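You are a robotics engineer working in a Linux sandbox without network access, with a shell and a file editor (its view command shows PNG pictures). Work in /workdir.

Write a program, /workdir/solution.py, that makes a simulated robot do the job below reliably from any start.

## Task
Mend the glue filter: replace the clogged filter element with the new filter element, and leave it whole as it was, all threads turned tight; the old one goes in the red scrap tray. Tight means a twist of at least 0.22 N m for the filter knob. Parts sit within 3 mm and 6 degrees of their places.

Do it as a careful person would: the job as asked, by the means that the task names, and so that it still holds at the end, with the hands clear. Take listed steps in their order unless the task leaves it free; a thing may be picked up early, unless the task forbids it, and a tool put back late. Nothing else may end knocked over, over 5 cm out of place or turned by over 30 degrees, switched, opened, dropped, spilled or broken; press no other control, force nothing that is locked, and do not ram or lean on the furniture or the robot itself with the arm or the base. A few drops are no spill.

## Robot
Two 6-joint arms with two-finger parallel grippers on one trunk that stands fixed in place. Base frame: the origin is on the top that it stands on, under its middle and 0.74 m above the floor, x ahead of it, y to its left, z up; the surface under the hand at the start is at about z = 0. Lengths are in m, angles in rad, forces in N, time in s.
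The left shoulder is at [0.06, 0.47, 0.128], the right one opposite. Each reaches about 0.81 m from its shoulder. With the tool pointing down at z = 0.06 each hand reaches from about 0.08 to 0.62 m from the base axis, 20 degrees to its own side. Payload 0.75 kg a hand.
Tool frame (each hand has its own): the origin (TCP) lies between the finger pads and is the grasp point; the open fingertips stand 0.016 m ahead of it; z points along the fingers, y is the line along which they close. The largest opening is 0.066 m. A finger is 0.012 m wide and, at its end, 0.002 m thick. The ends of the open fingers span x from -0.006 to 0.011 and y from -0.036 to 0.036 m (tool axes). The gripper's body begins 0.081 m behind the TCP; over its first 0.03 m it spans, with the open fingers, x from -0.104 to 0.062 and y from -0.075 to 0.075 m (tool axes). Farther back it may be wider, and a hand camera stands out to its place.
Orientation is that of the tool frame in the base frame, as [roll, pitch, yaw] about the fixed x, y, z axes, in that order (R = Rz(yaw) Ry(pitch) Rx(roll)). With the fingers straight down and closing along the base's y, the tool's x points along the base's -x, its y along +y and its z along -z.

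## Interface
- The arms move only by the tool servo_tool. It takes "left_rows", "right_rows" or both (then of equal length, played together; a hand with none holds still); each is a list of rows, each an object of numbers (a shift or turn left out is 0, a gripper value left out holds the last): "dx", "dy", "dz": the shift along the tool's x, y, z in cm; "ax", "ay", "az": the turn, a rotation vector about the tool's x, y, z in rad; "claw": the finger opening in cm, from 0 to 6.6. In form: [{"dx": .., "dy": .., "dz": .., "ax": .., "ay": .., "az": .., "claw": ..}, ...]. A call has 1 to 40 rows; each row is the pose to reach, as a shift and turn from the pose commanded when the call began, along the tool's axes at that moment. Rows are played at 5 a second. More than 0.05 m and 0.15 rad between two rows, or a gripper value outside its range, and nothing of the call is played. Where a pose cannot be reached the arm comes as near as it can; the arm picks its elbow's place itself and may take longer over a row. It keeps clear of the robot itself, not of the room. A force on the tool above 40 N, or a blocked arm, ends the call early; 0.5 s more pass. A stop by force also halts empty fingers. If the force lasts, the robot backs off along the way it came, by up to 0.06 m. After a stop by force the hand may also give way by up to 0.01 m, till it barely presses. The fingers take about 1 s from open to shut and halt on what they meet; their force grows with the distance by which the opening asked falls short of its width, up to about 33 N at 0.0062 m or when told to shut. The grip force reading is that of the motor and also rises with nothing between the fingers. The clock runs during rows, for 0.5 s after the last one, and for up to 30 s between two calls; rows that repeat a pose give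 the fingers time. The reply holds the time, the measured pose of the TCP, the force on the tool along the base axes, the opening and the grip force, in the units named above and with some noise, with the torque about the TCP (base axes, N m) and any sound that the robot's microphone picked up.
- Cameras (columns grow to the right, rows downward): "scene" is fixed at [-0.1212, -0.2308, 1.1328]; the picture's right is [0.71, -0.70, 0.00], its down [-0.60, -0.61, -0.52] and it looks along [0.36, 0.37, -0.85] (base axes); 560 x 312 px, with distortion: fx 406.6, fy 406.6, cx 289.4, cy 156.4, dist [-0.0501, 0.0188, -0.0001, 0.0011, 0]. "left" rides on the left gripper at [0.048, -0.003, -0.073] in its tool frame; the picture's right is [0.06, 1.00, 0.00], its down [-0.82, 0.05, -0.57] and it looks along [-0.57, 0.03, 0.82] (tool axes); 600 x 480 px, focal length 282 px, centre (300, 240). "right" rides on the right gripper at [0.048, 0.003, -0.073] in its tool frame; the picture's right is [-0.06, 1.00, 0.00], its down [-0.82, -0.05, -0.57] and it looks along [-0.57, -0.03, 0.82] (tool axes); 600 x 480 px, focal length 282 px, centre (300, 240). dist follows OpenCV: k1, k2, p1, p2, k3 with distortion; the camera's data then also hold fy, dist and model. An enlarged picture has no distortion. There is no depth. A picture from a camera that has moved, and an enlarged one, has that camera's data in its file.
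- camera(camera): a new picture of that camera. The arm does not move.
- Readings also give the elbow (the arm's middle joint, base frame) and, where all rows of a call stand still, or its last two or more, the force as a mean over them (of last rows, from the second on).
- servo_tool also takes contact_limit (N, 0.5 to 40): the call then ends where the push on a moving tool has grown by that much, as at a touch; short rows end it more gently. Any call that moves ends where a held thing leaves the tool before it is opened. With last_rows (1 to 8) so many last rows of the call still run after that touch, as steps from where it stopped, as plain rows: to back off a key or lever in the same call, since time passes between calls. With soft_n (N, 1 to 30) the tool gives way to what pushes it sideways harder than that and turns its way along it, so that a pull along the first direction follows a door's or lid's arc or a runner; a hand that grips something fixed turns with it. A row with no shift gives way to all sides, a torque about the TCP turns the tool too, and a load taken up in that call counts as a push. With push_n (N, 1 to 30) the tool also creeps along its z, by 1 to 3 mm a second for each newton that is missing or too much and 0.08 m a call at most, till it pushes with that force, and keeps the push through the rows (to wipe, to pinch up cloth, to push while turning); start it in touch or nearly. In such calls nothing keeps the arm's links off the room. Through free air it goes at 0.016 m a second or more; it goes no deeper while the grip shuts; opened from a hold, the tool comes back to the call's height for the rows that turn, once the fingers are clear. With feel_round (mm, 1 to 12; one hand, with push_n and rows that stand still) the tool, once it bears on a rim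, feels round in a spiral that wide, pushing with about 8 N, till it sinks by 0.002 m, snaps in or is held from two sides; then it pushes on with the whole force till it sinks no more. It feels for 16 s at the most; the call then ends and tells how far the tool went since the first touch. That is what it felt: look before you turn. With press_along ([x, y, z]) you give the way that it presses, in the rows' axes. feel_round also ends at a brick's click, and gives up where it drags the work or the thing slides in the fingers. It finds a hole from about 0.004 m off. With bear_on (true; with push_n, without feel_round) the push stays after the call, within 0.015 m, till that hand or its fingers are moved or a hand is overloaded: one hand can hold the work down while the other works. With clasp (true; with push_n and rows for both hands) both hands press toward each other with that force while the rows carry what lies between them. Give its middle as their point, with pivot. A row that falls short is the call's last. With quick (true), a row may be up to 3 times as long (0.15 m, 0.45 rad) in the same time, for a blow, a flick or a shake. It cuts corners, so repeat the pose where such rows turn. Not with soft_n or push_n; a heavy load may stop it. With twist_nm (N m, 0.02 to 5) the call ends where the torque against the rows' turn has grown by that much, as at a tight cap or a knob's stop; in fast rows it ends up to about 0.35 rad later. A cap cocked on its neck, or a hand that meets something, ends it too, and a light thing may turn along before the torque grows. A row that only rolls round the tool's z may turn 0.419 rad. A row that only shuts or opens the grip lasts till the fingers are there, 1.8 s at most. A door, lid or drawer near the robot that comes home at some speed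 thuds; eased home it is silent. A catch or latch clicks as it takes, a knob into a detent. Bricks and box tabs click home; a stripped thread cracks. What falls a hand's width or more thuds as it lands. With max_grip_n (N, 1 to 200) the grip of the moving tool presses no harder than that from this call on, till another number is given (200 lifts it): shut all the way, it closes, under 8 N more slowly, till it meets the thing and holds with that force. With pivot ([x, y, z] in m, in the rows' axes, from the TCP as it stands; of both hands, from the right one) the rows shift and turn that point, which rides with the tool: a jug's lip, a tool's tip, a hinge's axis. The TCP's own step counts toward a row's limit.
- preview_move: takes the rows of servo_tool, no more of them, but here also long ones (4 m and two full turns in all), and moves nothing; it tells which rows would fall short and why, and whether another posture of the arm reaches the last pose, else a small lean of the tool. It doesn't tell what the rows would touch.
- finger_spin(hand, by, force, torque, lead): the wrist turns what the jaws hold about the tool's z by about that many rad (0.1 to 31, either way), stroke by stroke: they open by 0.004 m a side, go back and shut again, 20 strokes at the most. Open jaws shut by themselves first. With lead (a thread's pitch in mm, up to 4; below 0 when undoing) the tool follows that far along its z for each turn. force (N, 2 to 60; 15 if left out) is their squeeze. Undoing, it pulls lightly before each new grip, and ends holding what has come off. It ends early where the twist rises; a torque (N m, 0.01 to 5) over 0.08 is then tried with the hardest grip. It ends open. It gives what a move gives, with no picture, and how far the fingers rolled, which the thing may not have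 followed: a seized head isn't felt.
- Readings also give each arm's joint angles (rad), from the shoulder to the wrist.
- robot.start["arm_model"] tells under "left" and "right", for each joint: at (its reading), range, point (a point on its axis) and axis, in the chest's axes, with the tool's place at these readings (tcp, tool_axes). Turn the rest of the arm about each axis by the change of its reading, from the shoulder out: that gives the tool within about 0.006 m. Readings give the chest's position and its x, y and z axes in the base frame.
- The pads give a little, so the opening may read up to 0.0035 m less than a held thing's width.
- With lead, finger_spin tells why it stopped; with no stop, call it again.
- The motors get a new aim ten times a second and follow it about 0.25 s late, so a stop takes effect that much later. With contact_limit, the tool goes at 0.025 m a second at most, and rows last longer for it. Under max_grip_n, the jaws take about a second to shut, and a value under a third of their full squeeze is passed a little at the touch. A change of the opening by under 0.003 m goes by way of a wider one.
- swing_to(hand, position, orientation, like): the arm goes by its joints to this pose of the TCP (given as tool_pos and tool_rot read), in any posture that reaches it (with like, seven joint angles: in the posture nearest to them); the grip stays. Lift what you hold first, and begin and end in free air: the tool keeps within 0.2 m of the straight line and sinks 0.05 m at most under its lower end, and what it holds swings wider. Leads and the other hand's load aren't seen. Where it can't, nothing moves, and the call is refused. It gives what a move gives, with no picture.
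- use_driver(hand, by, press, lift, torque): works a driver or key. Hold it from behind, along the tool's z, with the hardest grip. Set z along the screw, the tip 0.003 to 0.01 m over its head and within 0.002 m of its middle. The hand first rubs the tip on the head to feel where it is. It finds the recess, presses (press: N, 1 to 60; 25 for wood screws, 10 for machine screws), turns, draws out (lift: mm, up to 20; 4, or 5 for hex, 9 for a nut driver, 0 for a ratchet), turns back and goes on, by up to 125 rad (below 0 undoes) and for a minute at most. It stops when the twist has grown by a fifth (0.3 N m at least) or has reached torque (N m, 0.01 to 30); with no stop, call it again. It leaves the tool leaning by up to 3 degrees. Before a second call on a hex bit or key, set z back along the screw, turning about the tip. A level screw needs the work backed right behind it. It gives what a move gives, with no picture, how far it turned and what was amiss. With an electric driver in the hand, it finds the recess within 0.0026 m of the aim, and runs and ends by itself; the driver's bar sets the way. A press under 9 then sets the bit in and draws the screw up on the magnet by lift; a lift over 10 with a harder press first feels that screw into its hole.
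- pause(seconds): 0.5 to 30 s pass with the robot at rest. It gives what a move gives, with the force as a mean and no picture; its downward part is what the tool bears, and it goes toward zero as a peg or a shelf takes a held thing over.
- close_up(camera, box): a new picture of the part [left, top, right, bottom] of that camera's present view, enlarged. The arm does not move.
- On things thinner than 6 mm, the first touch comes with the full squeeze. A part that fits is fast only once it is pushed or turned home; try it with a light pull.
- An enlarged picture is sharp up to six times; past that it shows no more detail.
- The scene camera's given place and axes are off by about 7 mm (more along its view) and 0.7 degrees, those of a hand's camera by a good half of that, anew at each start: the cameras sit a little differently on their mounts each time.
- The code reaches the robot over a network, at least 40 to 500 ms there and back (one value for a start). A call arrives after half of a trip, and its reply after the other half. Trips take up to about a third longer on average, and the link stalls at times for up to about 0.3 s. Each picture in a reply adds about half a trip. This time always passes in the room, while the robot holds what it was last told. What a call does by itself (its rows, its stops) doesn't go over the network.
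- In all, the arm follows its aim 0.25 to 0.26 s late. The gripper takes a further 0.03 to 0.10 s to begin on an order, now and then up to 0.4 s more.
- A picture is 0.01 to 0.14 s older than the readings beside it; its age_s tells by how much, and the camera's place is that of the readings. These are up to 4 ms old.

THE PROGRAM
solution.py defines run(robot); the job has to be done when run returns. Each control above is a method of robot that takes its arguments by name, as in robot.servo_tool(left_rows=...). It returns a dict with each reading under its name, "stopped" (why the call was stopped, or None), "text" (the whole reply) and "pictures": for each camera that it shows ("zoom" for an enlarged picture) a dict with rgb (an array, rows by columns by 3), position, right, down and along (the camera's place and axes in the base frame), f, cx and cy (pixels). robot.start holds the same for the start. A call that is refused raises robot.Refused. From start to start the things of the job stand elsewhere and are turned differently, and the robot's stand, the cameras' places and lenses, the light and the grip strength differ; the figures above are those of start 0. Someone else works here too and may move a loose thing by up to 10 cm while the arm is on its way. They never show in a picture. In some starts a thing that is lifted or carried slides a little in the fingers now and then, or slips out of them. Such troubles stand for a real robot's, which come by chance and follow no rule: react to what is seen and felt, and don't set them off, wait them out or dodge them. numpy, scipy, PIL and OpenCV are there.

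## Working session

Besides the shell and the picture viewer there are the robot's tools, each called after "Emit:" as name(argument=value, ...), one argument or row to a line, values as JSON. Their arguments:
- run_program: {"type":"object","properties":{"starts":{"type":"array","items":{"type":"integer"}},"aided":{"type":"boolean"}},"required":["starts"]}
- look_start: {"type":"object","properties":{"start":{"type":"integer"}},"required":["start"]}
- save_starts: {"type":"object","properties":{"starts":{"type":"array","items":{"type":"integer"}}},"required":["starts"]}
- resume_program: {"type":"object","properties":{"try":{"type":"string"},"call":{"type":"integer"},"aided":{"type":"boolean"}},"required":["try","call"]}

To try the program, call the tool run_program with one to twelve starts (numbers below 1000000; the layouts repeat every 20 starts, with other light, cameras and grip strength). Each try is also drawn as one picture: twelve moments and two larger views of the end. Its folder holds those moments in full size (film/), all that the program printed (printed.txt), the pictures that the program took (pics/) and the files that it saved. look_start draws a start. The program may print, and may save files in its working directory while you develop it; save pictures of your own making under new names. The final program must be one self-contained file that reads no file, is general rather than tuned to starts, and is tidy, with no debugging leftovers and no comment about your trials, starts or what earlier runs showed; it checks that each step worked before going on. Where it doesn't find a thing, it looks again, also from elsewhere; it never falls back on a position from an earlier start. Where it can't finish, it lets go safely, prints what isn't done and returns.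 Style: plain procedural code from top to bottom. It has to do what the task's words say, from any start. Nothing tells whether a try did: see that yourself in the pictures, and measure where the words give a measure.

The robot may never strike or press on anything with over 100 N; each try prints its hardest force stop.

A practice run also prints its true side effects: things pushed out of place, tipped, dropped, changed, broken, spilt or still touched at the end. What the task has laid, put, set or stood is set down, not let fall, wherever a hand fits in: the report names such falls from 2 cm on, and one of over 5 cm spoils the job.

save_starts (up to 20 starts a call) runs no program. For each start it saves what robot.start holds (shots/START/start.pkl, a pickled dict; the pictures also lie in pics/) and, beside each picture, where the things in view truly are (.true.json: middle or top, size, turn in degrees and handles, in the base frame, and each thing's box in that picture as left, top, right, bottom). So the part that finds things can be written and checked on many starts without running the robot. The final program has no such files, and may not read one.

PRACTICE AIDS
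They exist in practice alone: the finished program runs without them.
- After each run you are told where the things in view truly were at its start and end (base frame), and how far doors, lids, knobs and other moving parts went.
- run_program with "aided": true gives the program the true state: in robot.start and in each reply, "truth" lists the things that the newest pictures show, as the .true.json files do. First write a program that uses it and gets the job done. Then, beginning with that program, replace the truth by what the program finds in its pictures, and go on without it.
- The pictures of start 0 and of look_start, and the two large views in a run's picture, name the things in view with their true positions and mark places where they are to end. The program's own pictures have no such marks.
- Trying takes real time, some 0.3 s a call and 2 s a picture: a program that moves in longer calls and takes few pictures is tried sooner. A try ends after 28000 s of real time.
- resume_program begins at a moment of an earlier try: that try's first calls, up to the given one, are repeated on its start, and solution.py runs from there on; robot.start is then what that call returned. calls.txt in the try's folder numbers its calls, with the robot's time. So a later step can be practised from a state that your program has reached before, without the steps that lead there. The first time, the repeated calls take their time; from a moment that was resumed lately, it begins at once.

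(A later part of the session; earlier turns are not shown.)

```bash
cd /workdir; cat src/10_arm.py src/20_vision.py
```

```text
# ---------------------------------------------------------------- arm model

JOINTS = [0, 1, 3, 4, 5, 6]
UP = np.array([0.0, 0.0, 1.0])
# Calibration: offsets of five joints, sag of three, shift and turn of the camera, shift and tilt of the base,
# sideways slack of the fingers, and the yaw of the filter's plate.
OFFSETS, SAG, SHIFT, TURN = slice(0, 5), slice(5, 8), slice(8, 11), slice(11, 14)
BASE, TILT, SLACK, YAW = slice(14, 17), slice(17, 19), slice(19, 21), 21
CAL_SPREAD = np.array([0.02] * 2 + [0.04] * 3 + [0.02] * 3 + [0.005] * 3 + [0.008] * 3 + [0.03, 0.03, 0.0015] +
                      [0.008] * 2 + [0.0006] * 2 + [1.0])
JOINT_SCATTER = np.array([0.001, 0.002, 0.002, 0.002, 0.0025, 0.002])
RUN_UP = np.array([0.003, 0.007, 0.010, 0.012, 0.013, 0.012])


def turn(vector):
    return cv2.Rodrigues(np.asarray(vector, float))[0]


def turn_of(matrix):
    return Rotation.from_matrix(matrix).as_rotvec()


def squared(matrix):
    u, _, vt = np.linalg.svd(np.array(matrix, float))
    return u @ vt


def unit(vector):
    return vector / np.maximum(np.linalg.norm(vector, axis=-1, keepdims=True), 1e-12)


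def apart(a, b):
    """Distance as seen from above."""
    return float(np.hypot(a[0] - b[0], a[1] - b[1]))


def angle_between(a, b):
    return float(np.arccos(np.clip(a @ b, -1.0, 1.0)))


def tipping(axis):
    """The shortest turn from upright to this axis."""
    return turn(unit(np.cross(UP, axis) + [1e-9, 0.0, 0.0]) * angle_between(UP, axis))


def pointing_down(heading, lean=0.0):
    """Tool axes for fingers down and a camera that looks toward heading; lean tips the fingers that way."""
    return turn(UP * heading) @ np.diag([-1.0, 1.0, -1.0]) @ turn([0.0, -lean, 0.0])


def bearing(arm, place):
    return float(np.arctan2(place[1] - arm["base"][1], place[0] - arm["base"][0]))


def level(heading):
    return np.array([np.cos(heading), np.sin(heading), 0.0])


def forward(arm, q):
    """Tool place, tool axes and Jacobian at joint angles q."""
    rot, shift, axes, points = np.eye(3), np.zeros(3), [], []
    for axis, point, angle in zip(arm["axes"], arm["points"], q - arm["zero"]):
        axes.append(rot @ axis)
        points.append(rot @ point + shift)
        rot = rot @ turn(axis * angle)
        shift = points[-1] - rot @ point
    place = rot @ arm["tcp"] + shift
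    jac = np.vstack([np.cross(axes, place - np.array(points)).T, np.array(axes).T])
    return place, rot @ arm["tool"], jac


def true_forward(arm, q):
    """Where the tool really is when the joints read q."""
    cal, lever = arm["cal"], -forward(arm, q)[2][2]
    q = q + np.r_[0.0, cal[OFFSETS]]
    q[[1, 2, 4]] += cal[SAG] * (lever[[1, 2, 4]] - [0.45, 0.3, 0.0])
    place, axes, jac = forward(arm, q)
    tilt = turn(np.r_[cal[TILT], 0.0])
    return arm["base"] + cal[BASE] + tilt @ (place + axes[:, :2] @ cal[SLACK] - arm["base"]), tilt @ axes, jac


def inverse(arm, place, axes, q, model=true_forward):
    """Joint angles near q for a tool pose, and how far they miss it."""
    for _ in range(30):
        p, r, jac = model(arm, q)
        miss = np.r_[place - p, turn_of(axes @ r.T)]
        if np.linalg.norm(miss) < 2e-5:
            break
        step = np.linalg.solve(jac.T @ jac + 1e-5 * np.eye(6), jac.T @ miss)
        q = np.clip(q + step * min(1.0, 0.4 / max(np.abs(step).max(), 1e-9)), *arm["range"].T)
    return q, float(np.linalg.norm(miss))


def posture(arm, place, axes):
    """Joint angles for a tool pose, starting from an unwound wrist, and how far they miss it."""
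    guess = np.array([bearing(arm, place) * arm["axes"][0, 2], 0.2, 1.3, 0.0, 1.5, 0.0])
    _, unrolled, jac = forward(arm, guess)
    guess[5] = turn_of(axes @ unrolled.T) @ jac[3:, 5]
    return inverse(arm, place, axes, guess)


def reaches(arm, place, axes):
    """Whether the arm gets to this pose with its elbow and its wrist still well bent."""
    q, miss = posture(arm, place, axes)
    return miss < 1e-3 and q[2] > 0.4 and q[4] > 0.3


def tool_pose(arm):
    return true_forward(arm, arm["q"])[:2]


def picture_axes(picture):
    return squared(np.array([picture["right"], picture["down"], picture["along"]]).T)


def make_arm(robot, side):
    start = robot.start
    model, chest = start["arm_model"][side], np.array(start["chest position"])
    arm = {"robot": robot, "side": side, "zero": np.array(model["at"])[JOINTS],
           "points": np.array(model["point"])[JOINTS] + chest, "axes": unit(np.array(model["axis"])[JOINTS]),
           "range": np.array(model["range"])[JOINTS] + [0.05, -0.05], "tcp": np.array(model["tcp"]) + chest,
           "tool": squared(np.array(model["tool_axes"]).T), "cal": np.zeros(len(CAL_SPREAD)), "held": None,
           "friction": np.zeros((6, 2)), "doubt": np.tile(np.diag([0.003, 0.0015]) ** 2, (6, 1, 1))}
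    arm["base"], arm["clockwise"] = arm["points"][1], np.sign(arm["axes"][5] @ arm["tool"][:, 2])
    read(arm, start)
    place, axes, _ = forward(arm, arm["q"])
    picture = start["pictures"][side]
    arm["mount"] = axes.T @ (picture["position"] - place), axes.T @ picture_axes(picture)
    arm["white"], arm["lens"] = table_colour(picture["rgb"]), lens_of(picture)
    arm["resting"] = False
    fix_aim(arm)
    return arm


def read(arm, reply):
    side = arm["side"]
    axes = Rotation.from_euler("xyz", reply[side + "_tool_rot"]).as_matrix()
    angles = np.array(reply[side + "_joint angles"])[JOINTS]
    arm["q"] = inverse(arm, np.array(reply[side + "_tool_pos"]), axes, angles, forward)[0]
    arm["opening"] = reply[side + "_gripper_width"]
    arm["reply"] = reply


# ---------------------------------------------------------------- moving

def friction_band(arm, q):
    """Middle and half width of the band in which a joint's aim may lie without moving the joint."""
    lever = -forward(arm, q)[2][2]
    middle = np.array([0.0, 0.005 - 0.05 * lever[1], -0.031 * lever[2], 0.0, 0.001, 0.0])
    half = np.array([0.0030, 0.005 + 0.03 * abs(lever[1]), 0.024 * abs(lever[2]), 0.0035, 0.005, 0.0045])
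    return middle + arm["friction"][:, 0], half + arm["friction"][:, 1]


def learn_friction(arm, aim, ways):
    """A joint that has just run had its aim on the band's edge: a Kalman step on middle and width."""
    middle, half = friction_band(arm, arm["q"])
    surprise = aim - arm["q"] - middle - ways * half
    for j in np.flatnonzero(ways):
        doubt, row = arm["doubt"][j] + np.diag([0.0005, 0.0002]) ** 2, np.array([1.0, ways[j]])
        gain = doubt @ row / (row @ doubt @ row + JOINT_SCATTER[j] ** 2)
        arm["friction"][j] += gain * np.clip(surprise[j], -0.008, 0.008)
        arm["doubt"][j] = doubt - np.outer(gain, row @ doubt)


def fix_aim(arm):
    """Give the arm an aim that is known outright, where it stands; rows only ever count from the last aim."""
    arm["aim"] = arm["q"] + friction_band(arm, arm["q"])[0]
    place, axes, _ = forward(arm, arm["aim"])
    read(arm, arm["robot"].swing_to(hand=arm["side"], position=place.tolist(),
                                    orientation=Rotation.from_matrix(axes).as_euler("xyz").tolist()))


def has_hold(arm, part):
    return part["width"] - 0.0045 < arm["opening"] < part["width"] + 0.003


def play(arm, aims, claw=None, **options):
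    """Play joint aims as rows, in calls that turn by less than half a turn; False if one was stopped."""
    while aims:
        place, axes, _ = forward(arm, arm["aim"])
        rows = []
        for aim in aims[:40]:
            p, r, _ = forward(arm, aim)
            values = np.r_[100 * axes.T @ (p - place), turn_of(axes.T @ r)]
            rows.append(dict(zip(("dx", "dy", "dz", "ax", "ay", "az"), values.tolist())))
            if np.linalg.norm(values[3:]) > 2.7:
                break
        if claw is not None:
            rows[0]["claw"], claw = 100 * claw, None
        reply = arm["robot"].servo_tool(**{arm["side"] + "_rows": rows}, **options)
        read(arm, reply)
        arm["aim"], arm["stopped"], aims = aims[len(rows) - 1], reply["stopped"], aims[len(rows):]
        trace(arm, "play")
        if arm["stopped"]:
            fix_aim(arm)
        if arm["held"] is not None and not has_hold(arm, arm["held"]["part"]):
            part, (place, axes) = arm["held"]["part"], tool_pose(arm)
            part.update(foot=place + axes @ arm["held"]["foot"], axis=axes @ arm["held"]["axis"], state="missing")
            arm["held"] = None
            raise RuntimeError("the %s has left the fingers" % part["name"])
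        if arm["stopped"]:
            return False
    return True


def follow(arm, path, claw=None, free=True, **options):
    """Run the joints along a path of wanted readings. Each aim is led by its joint's friction, and eased back
    to the middle of the band at the end, so that the joint doesn't creep on."""
    path = list(path) + [path[-1]] * 3
    last, ways, run, aims = arm["q"], np.zeros(6), np.zeros(6), []
    for q in path:
        going = np.abs(q - last) > 0.0007
        now = np.where(going, np.sign(q - last), ways)
        run = np.where(now == ways, run, 0.0) + going * np.abs(q - last)
        ways, last = now, np.where(going, q, last)
        middle, half = friction_band(arm, q)
        aims.append(q + middle + ways * half)
    aims.append(path[-1] + middle)
    if not play(arm, aims, claw, **options):
        return False
    trace(arm, "follow", ways=ways * (run > 0.004), goal=path[-1], edge=aims[-2], free=free)
    if free:
        learn_friction(arm, aims[-2], ways * (run > 0.004))
    return True


def between(start, end, step):
    """Poses along the straight way from one pose to another, the last included."""
    swing = turn_of(end[1] @ start[1].T)
    count = int(max(np.linalg.norm(end[0] - start[0]) / step, np.linalg.norm(swing) / 0.1)) + 1
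    return [(start[0] + share * (end[0] - start[0]), turn(share * swing) @ start[1])
            for share in np.arange(1, count + 1) / count]


def joint_path(arm, poses):
    path = [arm["q"]]
    for place, axes in poses:
        path.append(inverse(arm, place, axes, path[-1])[0])
    return path[1:]


def move(arm, place, axes=None, step=0.02, **options):
    start = tool_pose(arm)
    return follow(arm, joint_path(arm, between(start, (place, start[1] if axes is None else axes), step)), **options)


def settle(arm, place, axes, near=0.0005, rise=0.001, tries=8):
    """Bring the tool to a pose with as few joints as will do; they stick and slip, so it can take a few goes."""
    weight = np.array([1 / near, 1 / near, 1 / rise, 50.0, 50.0, 50.0])
    for left in range(tries, -1, -1):
        p, r, jac = true_forward(arm, arm["q"])
        miss = weight * np.r_[place - p, turn_of(axes @ r.T)]
        if max(np.hypot(*miss[:2]), abs(miss[2]), np.linalg.norm(miss[3:])) < 1.0:
            return True
        if not left:
            return False
        choices = []
        for chosen in map(np.array, itertools.product((False, True), repeat=6)):
            if chosen.any():
                a, step = weight[:, None] * jac[:, chosen], np.zeros(6)
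                step[chosen] = np.linalg.lstsq(a, miss, rcond=None)[0]
                cost = np.sum((a @ step[chosen] - miss) ** 2) + 0.4 * np.sum((a * JOINT_SCATTER[chosen]) ** 2)
                choices.append((cost, step))
        step = min(choices, key=lambda choice: choice[0])[1]
        goal = arm["q"] + step
        run_up = np.sign(step) * np.maximum(np.abs(step), RUN_UP)
        follow(arm, [goal - share * run_up for share in (1.0, 1.0, 0.5, 0.0)])


def jaws(arm, opening, force=None):
    play(arm, [arm["aim"]], opening, **({} if force is None else {"max_grip_n": force}))


# ---------------------------------------------------------------- pictures

def table_colour(rgb):
    pixels = rgb[::4, ::4].reshape(-1, 3).astype(float)
    pixels = pixels[np.ptp(pixels, axis=1) < 0.3 * pixels.max(axis=1)]
    return np.median(pixels[pixels.sum(axis=1) >= np.percentile(pixels.sum(axis=1), 60)], axis=0)


def ring(middle, radius, count):
    return middle + radius * np.array([level(angle) for angle in np.arange(count) * 2 * np.pi / count])


def lens_of(picture):
    return {"f": picture["f"], "centre": np.array([picture["cx"], picture["cy"]]) - 0.5,
            "size": np.array(picture["rgb"].shape[1::-1])}


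def view_of(picture, white):
    """A picture without distortion, in which the bare table is white, with its camera."""
    view, rgb = lens_of(picture), np.ascontiguousarray(picture["rgb"])
    if "dist" in picture:
        given, wanted = (np.array([[view["f"], 0, view["centre"][0]], [0, fy, view["centre"][1]], [0, 0, 1]])
                         for fy in (picture.get("fy", view["f"]), view["f"]))
        rgb = cv2.undistort(rgb, given, np.array(picture["dist"], float), None, wanted)
    return dict(view, image=(rgb / white).astype(np.float32), white=white, tints={},
                eye=np.array(picture["position"]), axes=picture_axes(picture))


def place_camera(arm, view):
    """Put a hand's view where the calibration says that it was taken."""
    place, axes, _ = true_forward(arm, view["q"])
    view["tool"] = place, axes
    view["eye"] = place + axes @ (arm["mount"][0] + arm["cal"][SHIFT])
    view["axes"] = axes @ turn(arm["cal"][TURN]) @ arm["mount"][1]
    return view


def box_around(view, points):
    """The box of a picture's own proportions that holds these points."""
    size = view["size"]
    pixels = np.clip(project(view, np.array(points)), 0, size)
    low, high = pixels.min(axis=0), pixels.max(axis=0)
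    half = size / 2 * np.clip(np.max((high - low) / size), 0.2, 1.0)
    middle = np.clip((low + high) / 2, half, size - half)
    return np.round(np.r_[middle - half, middle + half]).astype(int).tolist()


def hand_view(arm, points=None):
    """A new picture from the hand's camera, enlarged round the points if any are given."""
    robot, side = arm["robot"], arm["side"]
    if points is None:
        picture = robot.camera(camera=side)["pictures"][side]
    else:
        box = box_around(place_camera(arm, dict(arm["lens"], q=arm["q"])), points)
        picture = robot.close_up(camera=side, box=box)["pictures"]["zoom"]
    return hand_view_of(arm, picture)


def hand_view_of(arm, picture):
    view = view_of(picture, arm["white"])
    axes = view["axes"] @ arm["mount"][1].T
    view["q"] = inverse(arm, view["eye"] - axes @ arm["mount"][0], axes, arm["q"], forward)[0]
    view["opening"] = arm["opening"]
    keep(arm, picture, view)
    return place_camera(arm, view)


def scene_view(world, points=None):
    """A new picture from the scene camera, enlarged round the points if any are given."""
    robot, first = world["robot"], world["scene"]
    if points is None:
        picture = robot.camera(camera="scene")["pictures"]["scene"]
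    else:
        picture = robot.close_up(camera="scene", box=box_around(first, points))["pictures"]["zoom"]
    return dict(view_of(picture, first["white"]), eye=first["eye"])


def project(view, points):
    local = (points - view["eye"]) @ view["axes"]
    return view["centre"] + view["f"] * local[..., :2] / np.maximum(local[..., 2:], 1e-3)


def on_plane(view, pixel, z):
    ray = view["axes"] @ np.r_[(pixel - view["centre"]) / view["f"], 1.0]
    return view["eye"] + ray * (z - view["eye"][2]) / min(ray[2], -0.05)


def scale_at(view, points):
    """Pixels to the metre."""
    return view["f"] / np.maximum((points - view["eye"]) @ view["axes"][:, 2], 1e-3)


def sample(image, pixels, outside=0.0):
    pixels = np.clip(pixels, -9, 9999).astype(np.float32)
    if not pixels.size:
        return np.zeros(pixels.shape[:-1] + image.shape[2:])
    return cv2.remap(image, pixels[..., 0], pixels[..., 1], cv2.INTER_LINEAR, borderValue=(outside,) * 3)


def ramp(value, low, high):
    return np.clip((value - low) / (high - low), 0.0, 1.0)


def lead(a, b):
    return (a - b) / (a + b + 0.1)


def tint(view, colour):
    """For each pixel, from 0 to 1, how much it looks like that colour."""
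    if not view["tints"]:
        r, g, b = cv2.split(cv2.GaussianBlur(view["image"], (0, 0), 0.6))
        most, least = np.maximum.reduce([r, g, b]), np.minimum.reduce([r, g, b])
        grey, blue = ramp(lead(most, least), 0.3, 0.2), lead(b, r) * ramp(lead(b, g), -0.01, 0.02)
        view["tints"] = {"blue": 0.6 * ramp(blue, 0.035, 0.07) + 0.4 * ramp(blue, 0.15, 0.25),
                         "green": ramp(lead(g, np.maximum(r, b)), 0.07, 0.17),
                         "red": ramp(lead(r, g), 0.2, 0.32),
                         "dark": ramp(most, 0.55, 0.4) * grey,
                         "brown": ramp(b, 0.65, 0.5) * ramp(lead(r, b), -0.08, -0.03) * ramp(lead(r, g), 0.40, 0.33),
                         "table": ramp(least, 0.55, 0.7) * ramp(lead(most, least), 0.12, 0.07)}
    return view["tints"][colour]


def unblocked(view):
    """For each pixel, 1 unless a finger fills it."""
    if "open" not in view:
        view["open"] = np.ones(view["image"].shape[:2], np.float32)
        for side in (-1, 1) if "tool" in view else ():
            corners = np.array([(-0.003, -0.0007, 0.0165), (0.009, -0.0007, 0.0165), (-0.034, 0.008, -0.07),
                                (0.022, 0.028, -0.044), (0.024, 0.1, -0.044), (-0.034, 0.2, -0.07)])
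            corners[:, 1] = side * (corners[:, 1] + view["opening"] / 2)
            pixels = project(view, view["tool"][0] + corners @ view["tool"][1].T)
            cv2.fillConvexPoly(view["open"], cv2.convexHull(np.round(pixels).astype(np.int32)), 0.0)
    return view["open"]


def from_above(view, image, middle, reach, cell):
    """A square of the level plane through middle, redrawn from above with x down the rows, and its points."""
    steps = np.arange(-round(reach / cell), round(reach / cell) + 1) * cell
    points = middle + np.stack(np.meshgrid(steps, steps, [0.0], indexing="ij"), axis=-1)[:, :, 0]
    return sample(image, project(view, points)), points


# ---------------------------------------------------------------- outlines

def covered(points, eye, cylinder, behind):
    """Which points a cylinder hides from the eye or, with behind, also backs; all in the cylinder's own axes."""
    radius, low, high, _ = cylinder
    rays = eye - points
    ends = np.sort((np.array([[low + BEVEL], [high - BEVEL]]) - points[:, 2]) / (rays[:, 2] + 1e-9), axis=0)
    first = ends[0] if behind else np.maximum(ends[0], 0.0)
    nearest = -np.sum(points[:, :2] * rays[:, :2], axis=1) / (np.sum(rays[:, :2] ** 2, axis=1) + 1e-12)
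    spots = points[:, :2] + np.clip(nearest, first, ends[1])[:, None] * rays[:, :2]
    return (first < ends[1]) & (np.linalg.norm(spots, axis=1) < radius)


def circle(radius, z, way):
    """Edge marks (point, tangent, outward) round a rim, way being the outward direction as (radial, axial)."""
    angles = np.linspace(0, 2 * np.pi, int(np.clip(4000 * radius, 28, 90)), endpoint=False)
    radial = np.stack([np.cos(angles), np.sin(angles), 0 * angles], axis=1)
    return np.stack([radius * radial + z * UP, np.cross(UP, radial), way[0] * radial + way[1] * UP], axis=1)


def outline(view, part, foot, axis):
    """Edge marks of a part against what lies behind it, counted from its foot."""
    sideways = unit(np.cross(axis, view["eye"] - foot) + 1e-9)
    frame = np.array([np.cross(sideways, axis), sideways, axis])
    eye, marks = frame @ (view["eye"] - foot), []
    for cylinder in part["shape"]:
        radius, low, high, colour = cylinder
        if colour is None:
            continue
        own = []
        for z, way in ((low + BEVEL, -1.0), (high - BEVEL, 1.0)):
            rim = circle(radius, z, (1.0, way))
            own.extend(rim[(rim[:, 0, 0] * eye[0] > radius ** 2) != (way * (eye[2] - z) > 0)])
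        for side in (-1, 1) if eye[0] > 1.3 * radius else ():
            radial = level(side * np.arccos(radius / eye[0]))
            own.extend((radius * radial + z * UP, UP, radial) for z in np.arange(low + 0.002, high - 0.001, 0.003))
        own = np.array(own).reshape(-1, 3, 3)
        for other in part["shape"]:
            if other is not cylinder:
                own = own[~covered(own[:, 0], eye, other, other[3] == colour)]
        marks.extend(own)
    marks = np.array(marks).reshape(-1, 3, 3) @ frame
    if "tool" in view and len(marks):
        points = foot + marks[:, 0]
        in_front = np.abs((points - view["tool"][0]) @ view["tool"][1][:, 1]) < view["opening"] / 2 + 0.001
        seen = sample(unblocked(view), project(view, points)[None], 1.0)[0] > 0.5
        marks = marks[seen | (in_front & (colour_of(part) not in ("dark", "brown")))]
    return marks


def height(part):
    return part["shape"][-1][2]


def radius_of(part):
    return max(cylinder[0] for cylinder in part["shape"])


def colour_of(part):
    return part["shape"][-1][3]


def normals_of(view, marks, origin):
    """The marks' pixels and outward normals in the picture."""
    pixels = project(view, origin + marks[:, 0])
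    along, out = (project(view, origin + marks[:, 0] + 1e-4 * marks[:, k]) - pixels for k in (1, 2))
    normals = unit(along[:, ::-1] * [1, -1])
    return pixels, normals * np.where(np.sum(normals * out, axis=1) < 0, -1.0, 1.0)[:, None]


def lattice(reach, step, ways):
    """All shifts up to reach along each of the ways."""
    steps = np.arange(-round(reach / step), round(reach / step) + 1) * step
    return np.array(list(itertools.product(steps, repeat=len(ways)))) @ np.array(ways)


def best_shift(view, marks, origin, colour, shifts, slack):
    """The shift with which the marks best have the colour inside them and not outside, and its score up to 1."""
    if len(marks) < 12:
        return 0.0, np.zeros(3)
    normals = normals_of(view, marks, origin)[1]
    normals = normals * np.maximum(slack * scale_at(view, origin + marks[:, 0]), 1.0)[:, None]
    pixels = project(view, origin + marks[:, 0] + shifts[:, None])
    inside, outside = sample(tint(view, colour), pixels - normals), sample(tint(view, colour), pixels + normals, 1.0)
    scores = np.mean(inside * (1.0 - outside), axis=1)
    good = scores >= scores.max() - 0.02
    return float(scores.max()), shifts[good].mean(axis=0) if np.ptp(shifts[good], axis=0).max() < 6 * slack \
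        else shifts[scores.argmax()]


def find_edges(view, marks, origin, colour, reach):
    """Look up to reach across each mark for the colour's edge: which were found, their pixels, and their normals
    in metres to the pixel."""
    pixels, normals = normals_of(view, marks, origin)
    scales = scale_at(view, origin + marks[:, 0])
    steps = np.linspace(-1.5, 1.5, 49)
    offsets = steps * np.maximum(reach * scales, 2.0)[:, None]
    lines = pixels[:, None] + offsets[..., None] * normals[:, None]
    sideways = normals[:, None, ::-1] * [1, -1]
    profile = sum(sample(view["image"], lines + k * sideways, np.nan) for k in (-1, 0, 1)) / 3
    profile = cv2.blur(np.nan_to_num(profile), (3, 1))
    jump = np.linalg.norm(profile[:, 4:] - profile[:, :-4], axis=2)
    inside, outside = (sample(tint(view, colour), lines[:, 2:-2] + k * normals[:, None]) for k in (-3, 3))
    merit = jump * inside * (1.3 - outside) * np.exp(-0.5 * steps[2:-2] ** 2)
    rows, peak = np.arange(len(marks)), np.argmax(merit[:, 4:-4], axis=1) + 4
    around = peak[:, None] + np.arange(-4, 5)
    weights = np.maximum(jump[rows[:, None], around] - 0.6 * jump[rows, peak][:, None], 0.0) + 1e-9
    offset = np.sum(weights * offsets[rows[:, None], around + 2], axis=1) / weights.sum(axis=1)
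    within = np.all((lines >= 1) & (lines <= np.array(view["image"].shape[1::-1]) - 2), axis=(1, 2))
    found = within & (jump[rows, peak] > 0.05) & (inside[rows, peak] > 0.5)
    return found, (pixels + offset[:, None] * normals)[found], (normals / scales[:, None])[found]


def edge_misses(view, points, pixels, normals, reach):
    """How far, in metres, points lie off their edges, with strays counting less."""
    misses = np.sum((project(view, points) - pixels) * normals, axis=1)
    return misses / (1.0 + (4.0 * misses / reach) ** 2) ** 0.3


def fit(view, part, foot, axis, spread, reaches=(0.003, 0.0015, 0.0008)):
    """Refine a part's foot and axis on its edges; spread is the doubt sideways, in height and in tilt.
    Also gives the share of its outline that is borne out."""
    spread, state, share = np.array(spread)[[0, 0, 1, 2, 2, 2]], np.zeros(6), 0.0
    half, rough = height(part) / 2 * axis, part.get("rough", 0.0003)

    def pose(x):
        return foot + half + x[:3] - turn(x[3:]) @ half, turn(x[3:])

    for reach in np.maximum(reaches, 2.6 * rough):
        origin, rot = pose(state)
        marks = outline(view, part, origin, rot @ axis)
        if len(marks) < 12:
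            return foot, axis, 0.0
        found, pixels, normals = find_edges(view, marks, origin, colour_of(part), reach)
        points = marks[found, 0] @ rot

        def misses(x):
            origin, rot = pose(x)
            return np.r_[edge_misses(view, origin + points @ rot.T, pixels, normals, reach) / rough, x / spread]

        result = least_squares(misses, state, x_scale=spread, max_nfev=15)
        state, share = result.x, np.sum(np.abs(result.fun[:-6]) < 1.1) / len(marks)
    origin, rot = pose(state)
    return origin, rot @ axis, share


def patches(view, part, z):
    """Where patches of a part's colour and about its size would be, if they were at height z."""
    mask = (tint(view, colour_of(part)) * unblocked(view) > 0.7).astype(np.uint8)
    _, _, stats, centres = cv2.connectedComponentsWithStats(mask)
    radius, found = radius_of(part), []
    for area, centre in zip(stats[1:, 4], centres[1:]):
        middle = on_plane(view, centre, z)
        size = area / scale_at(view, middle) ** 2
        if 0.5 * radius ** 2 < size < 8 * radius * (radius + height(part)) and apart(middle, np.zeros(3)) < 0.7:
            found.append(middle)
    return found


def sightings(view, part, z=0.0, axes=(UP,)):
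    """Where a part may be in a picture, resting at height z with one of the axes: (score, foot, axis), best first."""
    slack, found = max(0.0015, 0.07 * radius_of(part)), []
    for axis in axes:
        middle = 0.6 * height(part) * axis
        for patch in patches(view, part, z - span_of(part, axis)[0] + middle[2]):
            foot = patch - middle
            for reach, step in ((0.008 + 0.6 * height(part), 2 * slack), (3 * slack, slack / 2)):
                score, shift = best_shift(view, outline(view, part, foot, axis), foot, colour_of(part),
                                          lattice(reach, step, np.eye(3)[:2]), max(slack, step))
                foot = foot + shift
            found.append((score, foot, axis))
    return sorted(found, key=lambda sighting: -sighting[0])


def tray_in(view, near, reach):
    """The middle of the largest patch of red that is about as wide as the tray, and its score up to 1."""
    cell = 0.004
    seen = unblocked(view) * (1.0 - tint(view, "brown") * (1.0 - tint(view, "red")))
    red, points = from_above(view, tint(view, "red") * seen, np.r_[near[:2], TRAY_RIM / 2], reach + 0.12, cell)
    seen = from_above(view, seen, np.r_[near[:2], TRAY_RIM / 2], reach + 0.12, cell)[0]
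    distance = cell * np.hypot(*np.mgrid[-30:31, -30:31])
    shares = []
    for kernel in (distance < 0.062, (distance > 0.08) & (distance < 0.11)):
        kernel = (kernel / kernel.sum()).astype(np.float32)
        shares.append(cv2.filter2D(red, -1, kernel, borderType=cv2.BORDER_CONSTANT) /
                      (cv2.filter2D(seen, -1, kernel, borderType=cv2.BORDER_CONSTANT) + 0.1))
    scores = shares[0] - shares[1]
    return float(scores.max()), np.r_[points[scores > scores.max() - 0.05].mean(axis=0)[:2], TRAY_FLOOR]
```

```bash
cd /workdir; cat src/30_room.py src/40_calib.py
```

```text
# ---------------------------------------------------------------- keeping clear

CRUISE, LOOKOUT, STRIP = 0.12, 0.285, 0.23


def middle_of(part):
    return part["foot"] + part["axis"] * height(part) / 2


def span_of(part, axis):
    """How far below and above its foot a part reaches when it has this axis."""
    ends = [z * axis[2] + side * radius * np.hypot(*axis[:2])
            for radius, low, high, _ in part["shape"] for z in (low, high) for side in (-1, 1)]
    return min(ends), max(ends)


def obstacles(world, without=()):
    """What stands about, as upright cylinders (x, y, radius, top)."""
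    x, y, _ = site = world["site"]
    things = [(0.0, 0.0, 0.047, 0.09)] + [(*arm["base"][:2], 0.11, 0.12) for arm in world["arms"]]
    if "filter" not in without:
        things += [(x, y, 0.015, ROD_TOP), (x, y, 0.052, 0.043)]
        things += [(*(site + way * 0.045 * level(world["yaw"]))[:2], 0.055, 0.03) for way in (-1, 1)]
    if "tray" not in without:
        things.append((*world["tray"][:2], 0.095, TRAY_RIM))
    for name, part in world["parts"].items():
        if name not in without and part["state"] not in ("held", "missing"):
            radius = np.hypot(radius_of(part), height(part) / 2 * np.hypot(*part["axis"][:2]))
            things.append((*middle_of(part)[:2], radius, part["foot"][2] + span_of(part, part["axis"])[1]))
    return np.array(things)


def hand_points(opening, held=None):
    """Points on the fingers, the gripper's body and what it holds, in the tool's axes."""
    points = [(x, y, -0.081) for x in np.linspace(-0.104, 0.062, 9) for y in np.linspace(-0.075, 0.075, 8)]
    points += [(x, y, -0.058) for x in (0.04, 0.07) for y in (-0.02, 0.02)]
    points += [(x, y, z) for x in (-0.05, 0.05) for y in (-0.04, 0.04) for z in (-0.14, -0.2, -0.26)]
    for up, side in itertools.product(np.arange(0.0, 0.09, 0.015), (-1, 1)):
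        points += [(x, side * (opening / 2 + out), FINGERTIP[2] - up)
                   for x in (-0.004 - 0.36 * up, 0.009 + 0.2 * up) for out in (0.0, 0.003 + 0.5 * up)]
    if held is not None:
        across = unit(np.cross(held["axis"], [0.0, 1.0, 0.0])) * radius_of(held["part"])
        disc = [np.zeros(3)] + [turn(held["axis"] * angle) @ across for angle in np.arange(12) * np.pi / 6]
        points += [held["foot"] + held["axis"] * z + spot for z in np.linspace(0, height(held["part"]), 4) for spot in disc]
    return np.array(points)


def body_height(points, place, axes):
    """How far the gripper's body is above the table."""
    return float(place[2] + np.min(points[points[:, 2] < -0.055] @ axes[2]))


def clearance(things, points, place, axes):
    """The least distance from the hand to the things and to the robot's leaning camera pole, and from its body
    to the table."""
    x, y, z = (place + points @ axes.T).T[:, :, None]
    gaps = np.maximum(np.hypot(x - things[:, 0], y - things[:, 1]) - things[:, 2], z - things[:, 3])
    pole = np.hypot(x + 0.3 * np.maximum(z - 0.07, 0.0), y) - 0.022
    return float(min(gaps.min(), pole.min(), body_height(points, place, axes)))


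def overreach(arm, points, place, axes):
    """How far the hand strays from the strip of table along the robot, out to where tall things may stand unseen."""
    x, _, z = (place + points @ axes.T).T
    return float(max(np.max(np.abs(x - arm["base"][0]) - STRIP - 0.5 * z), 0.0))


def track(arm, start, end, shares):
    """Points on the straight way between two places, or on an arc if that would pass close to the arm's base."""
    line = start + shares[:, None] * (end - start)
    radii = [apart(point, arm["base"]) for point in line]
    if min(radii) < min(radii[0], radii[-1], 0.2) - 0.02:
        angles = bearing(arm, start) + shares * (bearing(arm, end) - bearing(arm, start))
        radii = radii[0] + shares * (radii[-1] - radii[0])
        line[:, :2] = arm["base"][:2] + radii[:, None] * np.column_stack([np.cos(angles), np.sin(angles)])
    return line


def travel(arm, world, place, axes, claw=None):
    """Go to a pose along a line that is drawn taut over whatever stands in the way. Away from its ends it also
    keeps above anything that may have been moved there."""
    start = tool_pose(arm)
    things, points = obstacles(world), hand_points(max(arm["opening"], claw or 0.0), arm["held"])
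    end = posture(arm, place, axes)[0]
    shares = np.linspace(0, 1, int(max(np.linalg.norm(place - start[0]) / 0.02, np.abs(end - arm["q"]).max() / 0.1)) + 2)
    poses = [(p, true_forward(arm, arm["q"] + share * (end - arm["q"]))[1])
             for p, share in zip(track(arm, start[0], place, shares), shares)]
    heights = []
    for p, r in poses:
        floor = min(CRUISE, 3 * apart(p, start[0]), 3 * apart(p, place)) - np.min(p[2] + points @ r[2])
        lifts = [lift for lift in np.arange(max(floor, 0.0), LOOKOUT - p[2], 0.004)
                 if clearance(things, points, p + lift * UP, r) > 0.012][:1]
        heights.append(p[2] + sum(lifts))
    taut = np.array(heights)
    for a, b in itertools.combinations(range(len(poses)), 2):
        taut[a:b + 1] = np.maximum(taut[a:b + 1], np.linspace(heights[a], heights[b], b - a + 1))
    route = [start]
    for pose in [(np.r_[p[:2], z], r) for (p, r), z in zip(poses, taut)] + [(place, axes)]:
        route += between(route[-1], pose, 0.025)
    path = joint_path(arm, route[1:])
    if np.abs(np.diff([arm["q"]] + path + [end], axis=0)).max() > 0.25:
        raise RuntimeError("the %s arm has no smooth way to where it is needed" % arm["side"])
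    arm["resting"] = False
    if not follow(arm, path, claw) or np.linalg.norm(tool_pose(arm)[0] - place) > 0.03:
        raise RuntimeError("the %s arm did not get through (%s)" % (arm["side"], arm["stopped"]))


def rest(arm, world):
    travel(arm, world, np.r_[arm["base"][:2] + [0.22, 0.0], LOOKOUT], pointing_down(0.0))
    arm["resting"] = True


def make_way(arm, world):
    """Put the other arm out of this one's way."""
    for other in world["arms"]:
        if other is not arm and not other["resting"]:
            rest(other, world)


# ---------------------------------------------------------------- calibrating an arm on the filter

# Views of the filter: how far the tool stands back from it, how high, how far turned, how far leaning.
CALIBRATION_VIEWS = [(0.14, 0.22, 0.0, 0.0), (0.19, 0.11, 0.35, 0.3), (0.20, 0.12, -0.3, -0.05),
                     (0.07, 0.21, -1.1, 0.0), (0.05, 0.215, 0.0, -0.25), (0.07, 0.21, 1.1, 0.0),
                     (0.01, 0.205, 0.0, 0.0), (0.0, 0.185, 0.0, 0.0)]
WHOLE_FILTER = {"name": "filter", "shape": [(0.012, 0.104, 0.109, None), (0.019, 0.109, 0.131, None),
                                            (0.008, 0.095, 0.104, None), PARTS["housing"]["shape"][0]]}


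def finger_marks(opening):
    """Edge marks along the tips and flanks of both fingers, in the tool's axes."""
    near, far = np.array([0.0078, opening / 2 - 0.0001, 0.0158]), np.array([-0.0021, opening / 2 - 0.0001, 0.0158])
    edges = [(far, near - far, [0, -1, 1]), (far, np.array([-0.361, 0.101, -1.0]) * 0.02, [-1, -1, 0]),
             (near + [0, 0.0018, 0], np.array([0.199, 0.441, -1.0]) * 0.012, [1, 0, 1])]
    marks = np.array([(start + share * run, unit(run), out) for start, run, out in edges
                      for share in np.linspace(0.12, 0.88, 8)])
    return np.concatenate([marks, marks * [1, -1, 1]])


def measure_fingers(arm, view, reach):
    place, axes = place_camera(arm, view)["tool"]
    marks, shift = finger_marks(view["opening"]) @ axes.T, np.zeros(3)
    if reach > 0.002:
        shift = best_shift(view, marks, place, "dark", lattice(0.012, 0.001, axes.T), 0.0008)[1]
    found, pixels, normals = find_edges(view, marks, place + shift, "dark", reach / 2)
    view["marks"] = [("tool", marks[found, 0] @ axes, pixels, normals, 0.0004)]


def screw_marks(arm, view, site, turns):
    """The base plate's screws, each a dark socket in a bright head, tried at these turns of the plate."""
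    cell = 0.0004
    grey, points = from_above(view, view["image"].mean(axis=2), site + SCREWS[0, 2] * UP, 0.09, cell)
    light = cv2.GaussianBlur(np.log(grey + 0.1), (0, 0), 1.2)
    head = np.sort([np.roll(light, np.round(shift[:2]).astype(int), (0, 1)) for shift in ring(0.0, 8, 12)], axis=0)[1]
    sockets = np.maximum(head - light, 0.0) * sample(unblocked(view), project(view, points))
    widened = cv2.dilate(sockets, np.ones((21, 21), np.uint8))
    cells = [np.round((SCREWS @ turn(UP * yaw).T)[:, :2] / cell).astype(int) + len(grey) // 2 for yaw in turns]
    best = int(np.argmax([np.minimum(widened[tuple(spots.T)], 0.5).sum() for spots in cells]))
    screws, pixels = [], []
    for screw, (row, column) in zip(SCREWS, cells[best]):
        if widened[row, column] > 0.25:
            near = sockets[row - 10:row + 11, column - 10:column + 11]
            row, column = np.unravel_index(near.argmax(), near.shape) + np.array([row - 10, column - 10])
            patch = np.s_[row - 6:row + 7, column - 6:column + 7]
            weights = np.maximum(light[patch].min() + 0.5 * near.max() - light[patch], 0.0)[..., None]
            screws.append(screw)
            pixels.append(project(view, np.sum(weights * points[patch], axis=(0, 1)) / weights.sum()))
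    normals = np.tile(np.eye(2), (len(screws), 1)) / scale_at(view, site)
    return turns[best], ("plate", np.repeat(screws, 2, axis=0).reshape(-1, 3),
                         np.repeat(pixels, 2, axis=0).reshape(-1, 2), normals, 0.00025)


def measure_filter(arm, view, site, reach):
    place_camera(arm, view)
    foot, shift = site + PARTS["housing"]["seat"] * UP, np.zeros(3)
    marks = outline(view, WHOLE_FILTER, foot, UP)
    if reach > 0.004:
        shift = best_shift(view, marks, foot, "blue", lattice(0.06, 0.002, np.eye(3)[:2]), 0.003)[1]
    found, pixels, normals = find_edges(view, marks, foot + shift, "blue", reach)
    view["marks"] = [("stack", marks[found, 0] + foot - site, pixels, normals, 0.0016)]
    if reach < 0.004:
        knob = PARTS["knob"]
        marks = circle(knob["hole"], knob["seat"] + height(knob), (-1.0, 0.0))
        found, pixels, normals = find_edges(view, marks, site, "dark", reach)
        view["marks"].append(("stack", marks[found, 0], pixels, normals, 0.0008))
        known = arm["cal"][YAW] != 0.0
        yaw, screws = screw_marks(arm, view, site, [arm["cal"][YAW]] if known else np.arange(0.01, np.pi, 0.02))
        if known or len(screws[1]) >= 4:
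            arm["cal"][YAW] = yaw
            view["marks"].append(screws)


def solve_calibration(arm, views, site, reach):
    """Fit the calibration to all marks; gives the share of them that it explains."""
    def misses(cal):
        arm["cal"], every = cal.copy(), [np.r_[cal[:YAW] / CAL_SPREAD[:YAW], (cal[YAW] - yaw) / CAL_SPREAD[YAW]]]
        for view in views:
            frames = {"tool": place_camera(arm, view)["tool"], "stack": (site, np.eye(3)),
                      "plate": (site, turn(UP * cal[YAW]))}
            for frame, points, pixels, normals, doubt in view["marks"]:
                origin, rot = frames[frame]
                every.append(edge_misses(view, origin + points @ rot.T, pixels, normals, reach) / doubt)
        return np.concatenate(every)

    yaw = arm["cal"][YAW]
    rests = misses(least_squares(misses, arm["cal"], x_scale=CAL_SPREAD, max_nfev=8).x)
    return float(np.mean(np.abs(rests) < 1.0))


def balance_white(arm, site):
    """Take the camera's white from the bare table round the filter."""
    view = hand_view(arm)
    pixels = project(view, np.vstack([ring(site, radius, 36) for radius in (0.09, 0.11, 0.13)]))[None]
    colours = sample(view["image"], pixels)[sample(unblocked(view), pixels) > 0.5]
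    arm["white"] = 1.05 * view["white"] * np.median(colours[colours.sum(axis=1) >= np.median(colours.sum(axis=1))], axis=0)
    print("white", view["white"], arm["white"])


def calibrate(arm, world):
    """Learn where the hand and its camera truly are, from the fingers and from the filter seen from several sides."""
    site, views, arm["cal"] = world["site"], [], np.zeros(len(CAL_SPREAD))
    corners = np.vstack([ring(site, 0.095, 8), ring(site + 0.166 * UP, 0.035, 8)])
    for back, z, swing, lean in CALIBRATION_VIEWS:
        heading = bearing(arm, site) + swing
        place, axes = site - back * level(heading) + z * UP, pointing_down(heading, lean)
        if not reaches(arm, place, axes) or clearance(obstacles(world), hand_points(WIDEST), place, axes) < 0.015:
            continue
        travel(arm, world, place, axes, WIDEST)
        if not views:
            balance_white(arm, site)
            place, axes = tool_pose(arm)
            fingers = hand_view(arm, [place + axes @ [0.0, side * 0.05, 0.01] for side in (-1, 1)])
            for reach in (0.004, 0.002):
                measure_fingers(arm, fingers, reach)
                solve_calibration(arm, [fingers], site, reach)
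        views.append(hand_view(arm, corners if views else None))
        for reach in (0.006, 0.003, 0.002):
            measure_filter(arm, views[-1], site, reach)
            solve_calibration(arm, [fingers] + views, site, 2 * reach)
    for reach in (0.002, 0.001):
        measure_fingers(arm, fingers, reach)
        for view in views:
            measure_filter(arm, view, site, reach)
        share = solve_calibration(arm, [fingers] + views, site, reach)
    arm["views"] = [fingers] + views
    print(arm["side"], "cal", np.round(arm["cal"] * 1000, 1), share, len(views))
    return share > 0.8 and len(views) >= 4
```

```bash
cd /workdir; cat src/50_find.py
```

```text
# ---------------------------------------------------------------- finding things

def see(arm, part, foot, axis, spread, ways, reach=0.008, view=None):
    """Look closely at a part that should be within reach of this place, along the ways: its foot, its axis,
    and the share of its outline that is borne out."""
    margins = (radius_of(part) + reach) * np.vstack([np.eye(3), -np.eye(3)])
    view = view or hand_view(arm, np.vstack([foot + margins, foot + axis * height(part) + margins]))
    shifts = lattice(reach, 0.001, ways)
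    shift = best_shift(view, outline(view, part, foot, axis), foot, colour_of(part), shifts, 0.0015)[1]
    found = fit(view, part, foot + shift, axis, spread)
    note(arm, part, foot, axis, found)
    return found


def take_stock(world, view):
    """Note where a picture shows the loose parts, which may have been moved since they were last seen."""
    parts, found = world["parts"].values(), []
    for part in parts:
        if is_standing(part):
            found += [(score, dict(part, foot=foot * [1, 1, 0])) for score, foot, _ in sightings(view, part)
                      if score > 0.5 and apart(foot, part["foot"]) < 0.15]
    noted = []
    for score, seen in sorted(found, key=lambda sighting: -sighting[0]):
        others = [other for other in parts if other["name"] != seen["name"] and other["state"] not in ("held", "missing")]
        if seen["name"] not in noted and all(apart(middle_of(seen), middle_of(other)) > 0.02 for other in others):
            print("  stock", seen["name"], round(score, 2), np.round(seen["foot"] * 1000), np.round(1000 * apart(seen["foot"], world["parts"][seen["name"]]["foot"]), 1))
            world["parts"][seen["name"]].update(seen, state="on table")
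            noted.append(seen["name"])
    return noted


def stand_over(arm, world, place):
    """Bring a hand to where its camera sees a place on the table from well above, without straying far ahead
    of the robot or behind it."""
    heading = bearing(arm, place)
    for back, lean in itertools.product(np.arange(0.02, 0.5, 0.03), (0.0, 0.3)):
        spot = np.r_[place[:2], LOOKOUT] - (back + LOOKOUT * lean) * level(heading)
        axes = pointing_down(heading, lean)
        if apart(spot, arm["base"]) < 0.2:
            spot = np.r_[arm["base"][:2], LOOKOUT] + 0.2 * level(heading)
        room = clearance(obstacles(world), hand_points(WIDEST), spot, axes)
        if room > 0.03 and abs(spot[0] - arm["base"][0]) < STRIP and reaches(arm, spot, axes):
            make_way(arm, world)
            travel(arm, world, spot, axes, None if arm["held"] else WIDEST)
            break
    return arm


def nearest_arm(world, place):
    return min(world["arms"], key=lambda arm: apart(arm["base"], place))


def search(world, last):
    """Move the hands over a thing's last place and then all round there, giving each time the arm to look with."""
    for place in np.vstack([last, ring(last, 0.12, 6), ring(last, 0.26, 6)]) * [1, 1, 0]:
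        yield stand_over(nearest_arm(world, place), world, place)


def note_pose(world, part, foot, axis):
    """Take over a pose that was seen; what is nearly upright, on the table or round the rod, is just that."""
    if axis[2] < 0 and part.get("reversible"):
        foot, axis = foot + height(part) * axis, -axis
    part.update(foot=foot, axis=axis)
    on_rod = apart(middle_of(part), world["site"]) < 0.015 and axis[2] > 0.9 and foot[2] > 0.028
    in_tray = apart(middle_of(part), world["tray"]) < 0.055
    part["state"] = "on rod" if on_rod else "in tray" if in_tray and part["name"] == "old element" else "on table"
    if angle_between(axis, UP) < (0.06 if height(part) > 0.03 else 0.2):
        middle = world["site"] if on_rod else middle_of(part)
        part.update(foot=np.r_[middle[:2], foot[2] * (foot[2] > 0.015 or in_tray)], axis=UP)


def is_standing(part):
    return part["state"] == "on table" and part["axis"][2] == 1.0 and part["foot"][2] == 0.0


def is_seated(part):
    return part["state"] == "on rod" and part["foot"][2] < part.get("rest", part["seat"]) + 0.0025


def find_on_rod(arm, world, part):
    """Whether the part is seen upright on the rod, on its seat or above it."""
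    site = world["site"]
    corners = np.vstack([ring(site + z * UP, radius_of(part) + 0.006, 8)
                         for z in (part["seat"], max(part["seat"] + height(part), ROD_TOP) + 0.008)])
    reach = (ROD_TOP - part["seat"]) / 2 + 0.002
    foot, axis, share = see(arm, part, site + (ROD_TOP + part["seat"]) / 2 * UP, UP, (0.001, 0.003, 0.02), [UP], reach,
                            hand_view(arm, corners))
    if share > 0.45:
        note_pose(world, part, foot, axis)
    return share > 0.45


def right_way_round(view, housing, foot, axis):
    """The housing's outline is much the same from both ends, but only one has a boss; the other is a dark mouth."""
    body, poses = housing["shape"][0], []
    boss = np.vstack([ring((body[2] + rise) * UP, 0.0065, 12) for rise in (0.003, 0.006)])
    for foot, axis in ((foot, axis), (foot + body[2] * axis, -axis)):
        frame = tipping(axis)
        points = boss[~covered(boss, (view["eye"] - foot) @ frame, body, False)]
        pixels = project(view, foot + points @ frame.T)[None]
        blue = sample(tint(view, "blue"), pixels) * (sample(view["image"], pixels)[..., 2] > 0.22)
        poses.append((np.sum(blue - 0.5), foot, axis))
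    print("    ends", [round(float(pose[0]), 1) for pose in poses])
    return max(poses, key=lambda pose: pose[0])[1:]


def pose_near(arm, world, part, place):
    """Of all poses in which a part may have come to rest near this place, the one that an enlarged picture bears out
    best, standing being the likeliest: the share of its whole outline that is seen, its foot and its axis."""
    view = hand_view(arm, place + (height(part) + radius_of(part)) * np.vstack([np.eye(3), -np.eye(3)]))
    axes = [UP] + [axis for tilt, count in ((0.2, 6), (np.pi / 2, 24), (2.2, 12), (np.pi, 1))
                   for axis in ring(np.cos(tilt) * UP, np.sin(tilt), count)]
    guesses = [(guess, (0.01, 0.001, 0.005), 0.15) for guess in sightings(view, part)[:2]]
    for z, choice, count in ((0.0, axes, 6), (0.035, axes, 3), (part["seat"] + 0.015, axes[:7], 3)):
        guesses += [(guess, (0.01, 0.01, 0.15), 0.0) for guess in sightings(view, part, z, choice)[:count]]
    others = [other for other in world["parts"].values() if other is not part and other["state"] == "on table"]
    found = [(0.0, 0.0, place, UP)]
    for (_, foot, axis), spread, odds in guesses:
        foot, axis, _ = fit(view, part, foot, axis, spread, (0.008, 0.004))
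        if part["name"] == "housing":
            foot, axis = right_way_round(view, part, foot, axis)
        foot, axis, share = fit(view, part, foot, axis, spread, (0.004, 0.002, 0.001))
        marks = outline(view, part, foot, axis)
        share *= len(marks) / len(outline({"eye": view["eye"]}, part, foot, axis))
        share = min(share, best_shift(view, marks, foot, colour_of(part), np.zeros((1, 3)), 0.003)[0])
        middle, lowest = foot + axis * height(part) / 2, foot[2] + span_of(part, axis)[0]
        borne = -0.006 < lowest < (ROD_TOP + 0.003 if apart(middle, world["site"]) < 0.07 else 0.012)
        print("    guess", np.round(foot * 1000), np.round(axis, 2), round(share, 2), round(lowest * 1000, 1))
        if borne and all(apart(middle, middle_of(other)) > 0.015 for other in others):
            found.append((share + odds, share, foot, axis))
    best = max(found, key=lambda pose: pose[0])[1:]
    note(arm, part, place, UP, best[1:] + best[:1])
    return best


def places_to_try(view, world, part, last):
    """The nearest patches of a part's colour that are on the table, not beyond its edge."""
    places = []
    for place in sorted(patches(view, part, height(part) / 2), key=lambda place: apart(place, last)):
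        pixels = project(view, ring(place, radius_of(part) + height(part) / 2 + 0.02, 24))[None]
        known = min(apart(place, world["site"]), apart(place, world["tray"])) < 0.1
        if known or sample(tint(view, "table"), pixels).mean() > 0.3:
            places.append(place)
    return places[:4]


def find(world, part):
    """Look for a part in any pose: on the rod if it was near that, and in every patch of its colour. What is seen
    from one place has to be borne out from right above it, the more so if it is dark like the robot."""
    last, part["state"] = middle_of(part), "missing"
    enough = 0.75 if colour_of(part) == "dark" else 0.45
    if apart(last, world["site"]) < 0.04:
        arm = world["arms"][0]
        make_way(arm, world)
        travel(arm, world, world["site"] + (ROD_TOP + 0.07) * UP, pointing_down(bearing(arm, world["site"])), WIDEST)
        if find_on_rod(arm, world, part):
            return
    for arm in search(world, last):
        poses = [pose_near(arm, world, part, place) for place in places_to_try(hand_view(arm), world, part, last)]
        for share, foot, axis in sorted(poses, key=lambda pose: -pose[0]):
            place = foot + axis * height(part) / 2
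            if share > 0.7 * enough:
                share, foot, axis = pose_near(stand_over(nearest_arm(world, place), world, place), world, part, place)
            if share > enough and np.linalg.norm(foot + axis * height(part) / 2 - place) < 0.03:
                return note_pose(world, part, foot, axis)
    raise RuntimeError("the %s is nowhere to be seen" % part["name"])


def find_tray(world):
    """Look for the tray; gives the arm that sees it."""
    for arm in search(world, world["tray"]):
        score, tray = tray_in(hand_view(arm), world["tray"], 0.4)
        print("  find tray", score, tray)
        if score > 0.6:
            world["tray"] = tray
            return arm
    raise RuntimeError("the tray is nowhere to be seen")


def find_at_start(world, part, z):
    """The foot of a part that rests at height z: from the scene camera, borne out by an enlarged picture,
    or else from the hands."""
    for wide in (world["scene"], None):
        for _, foot, _ in sightings(wide or scene_view(world), part, z)[:3]:
            closer = sightings(scene_view(world, foot + lattice(0.12, 0.12, np.eye(3))), part, z)
            print("  start", part["name"], np.round(foot, 3), [(round(s, 2), np.round(f, 3)) for s, f, _ in closer[:3]])
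            if closer and closer[0][0] > 0.45:
                return closer[0][1]
    for arm in search(world, world["site"]):
        for score, foot, _ in sightings(hand_view(arm), part, z):
            if score > 0.5:
                return foot
    raise RuntimeError("the %s is nowhere to be seen" % part["name"])


def bare_spots(views, middle):
    """Places round middle that have bare table for some way round them, as (x, y, how far)."""
    cell, bare = 0.004, 0
    for view in views:
        seen, points = from_above(view, tint(view, "table") * unblocked(view), middle * [1, 1, 0], 0.25, cell)
        bare |= cv2.erode(cv2.medianBlur((seen > 0.5).astype(np.uint8), 3), np.ones((5, 5), np.uint8))
    room = cv2.distanceTransform(np.pad(bare, 1), cv2.DIST_L2, 5)[1:-1, 1:-1] * cell
    return np.dstack([points[..., :2], room])[::3, ::3][room[::3, ::3] > 0.035]


def make_world(robot):
    """All that is known of the room. Till the filter is found, the search starts ahead of the robot."""
    picture, ahead = robot.start["pictures"]["scene"], np.array([0.25, 0.0, 0.0])
    return {"robot": robot, "scene": view_of(picture, table_colour(picture["rgb"])),
            "arms": [make_arm(robot, side) for side in ("left", "right")],
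            "site": ahead.copy(), "yaw": 0.0, "tray": ahead.copy(), "spots": np.zeros((0, 3)),
            "parts": {name: dict(part, name=name, foot=ahead.copy(), axis=UP, state="missing", failed=[])
                      for name, part in PARTS.items()}}


def survey(world):
    """Find the filter, the new element and the tray."""
    parts = world["parts"]
    world["site"] = find_at_start(world, WHOLE_FILTER, PARTS["housing"]["seat"]) * [1, 1, 0]
    for name in STACK:
        parts[name].update(foot=world["site"] + PARTS[name]["seat"] * UP, state="on rod")
    parts["new element"].update(foot=find_at_start(world, parts["new element"], 0.0), state="on table")
    score, world["tray"] = tray_in(world["scene"], world["site"], 0.6)
    print("  start tray", score, world["tray"])
    if score < 0.4:
        find_tray(world)


def get_ready(world):
    """Calibrate both arms, the one nearer to the filter last, and find bare table between each and the filter."""
    world["arms"].sort(key=lambda arm: apart(arm["base"], world["site"]))
    for arm in world["arms"][::-1]:
        make_way(arm, world)
        if not calibrate(arm, world) and not calibrate(arm, world):
            raise RuntimeError("the %s arm could not be calibrated on the filter" % arm["side"])
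        shift = arm["cal"][BASE] * [1, 1, 0]
        places = [world["site"], world["tray"], world["spots"], world["scene"]["eye"]]
        for place in places + [part["foot"] for part in world["parts"].values()]:
            place -= shift
        for other in world["arms"]:
            other["cal"][BASE] -= shift * other["cal"].any()
        world["yaw"] = arm["cal"][YAW]
        map_table(arm, world)


def map_table(arm, world):
    way = arm["base"] - world["site"]
    views = [hand_view(stand_over(arm, world, world["site"] + share * way)) for share in (0.25, 0.6)]
    world["spots"] = np.vstack([world["spots"], bare_spots(views, world["site"] + 0.5 * way)])
    score, tray = tray_in(views[-1], world["tray"], 0.08)
    print("tray", world["tray"], tray, score, len(world["spots"]))
    if score > 0.75:
        world["tray"] = tray
```

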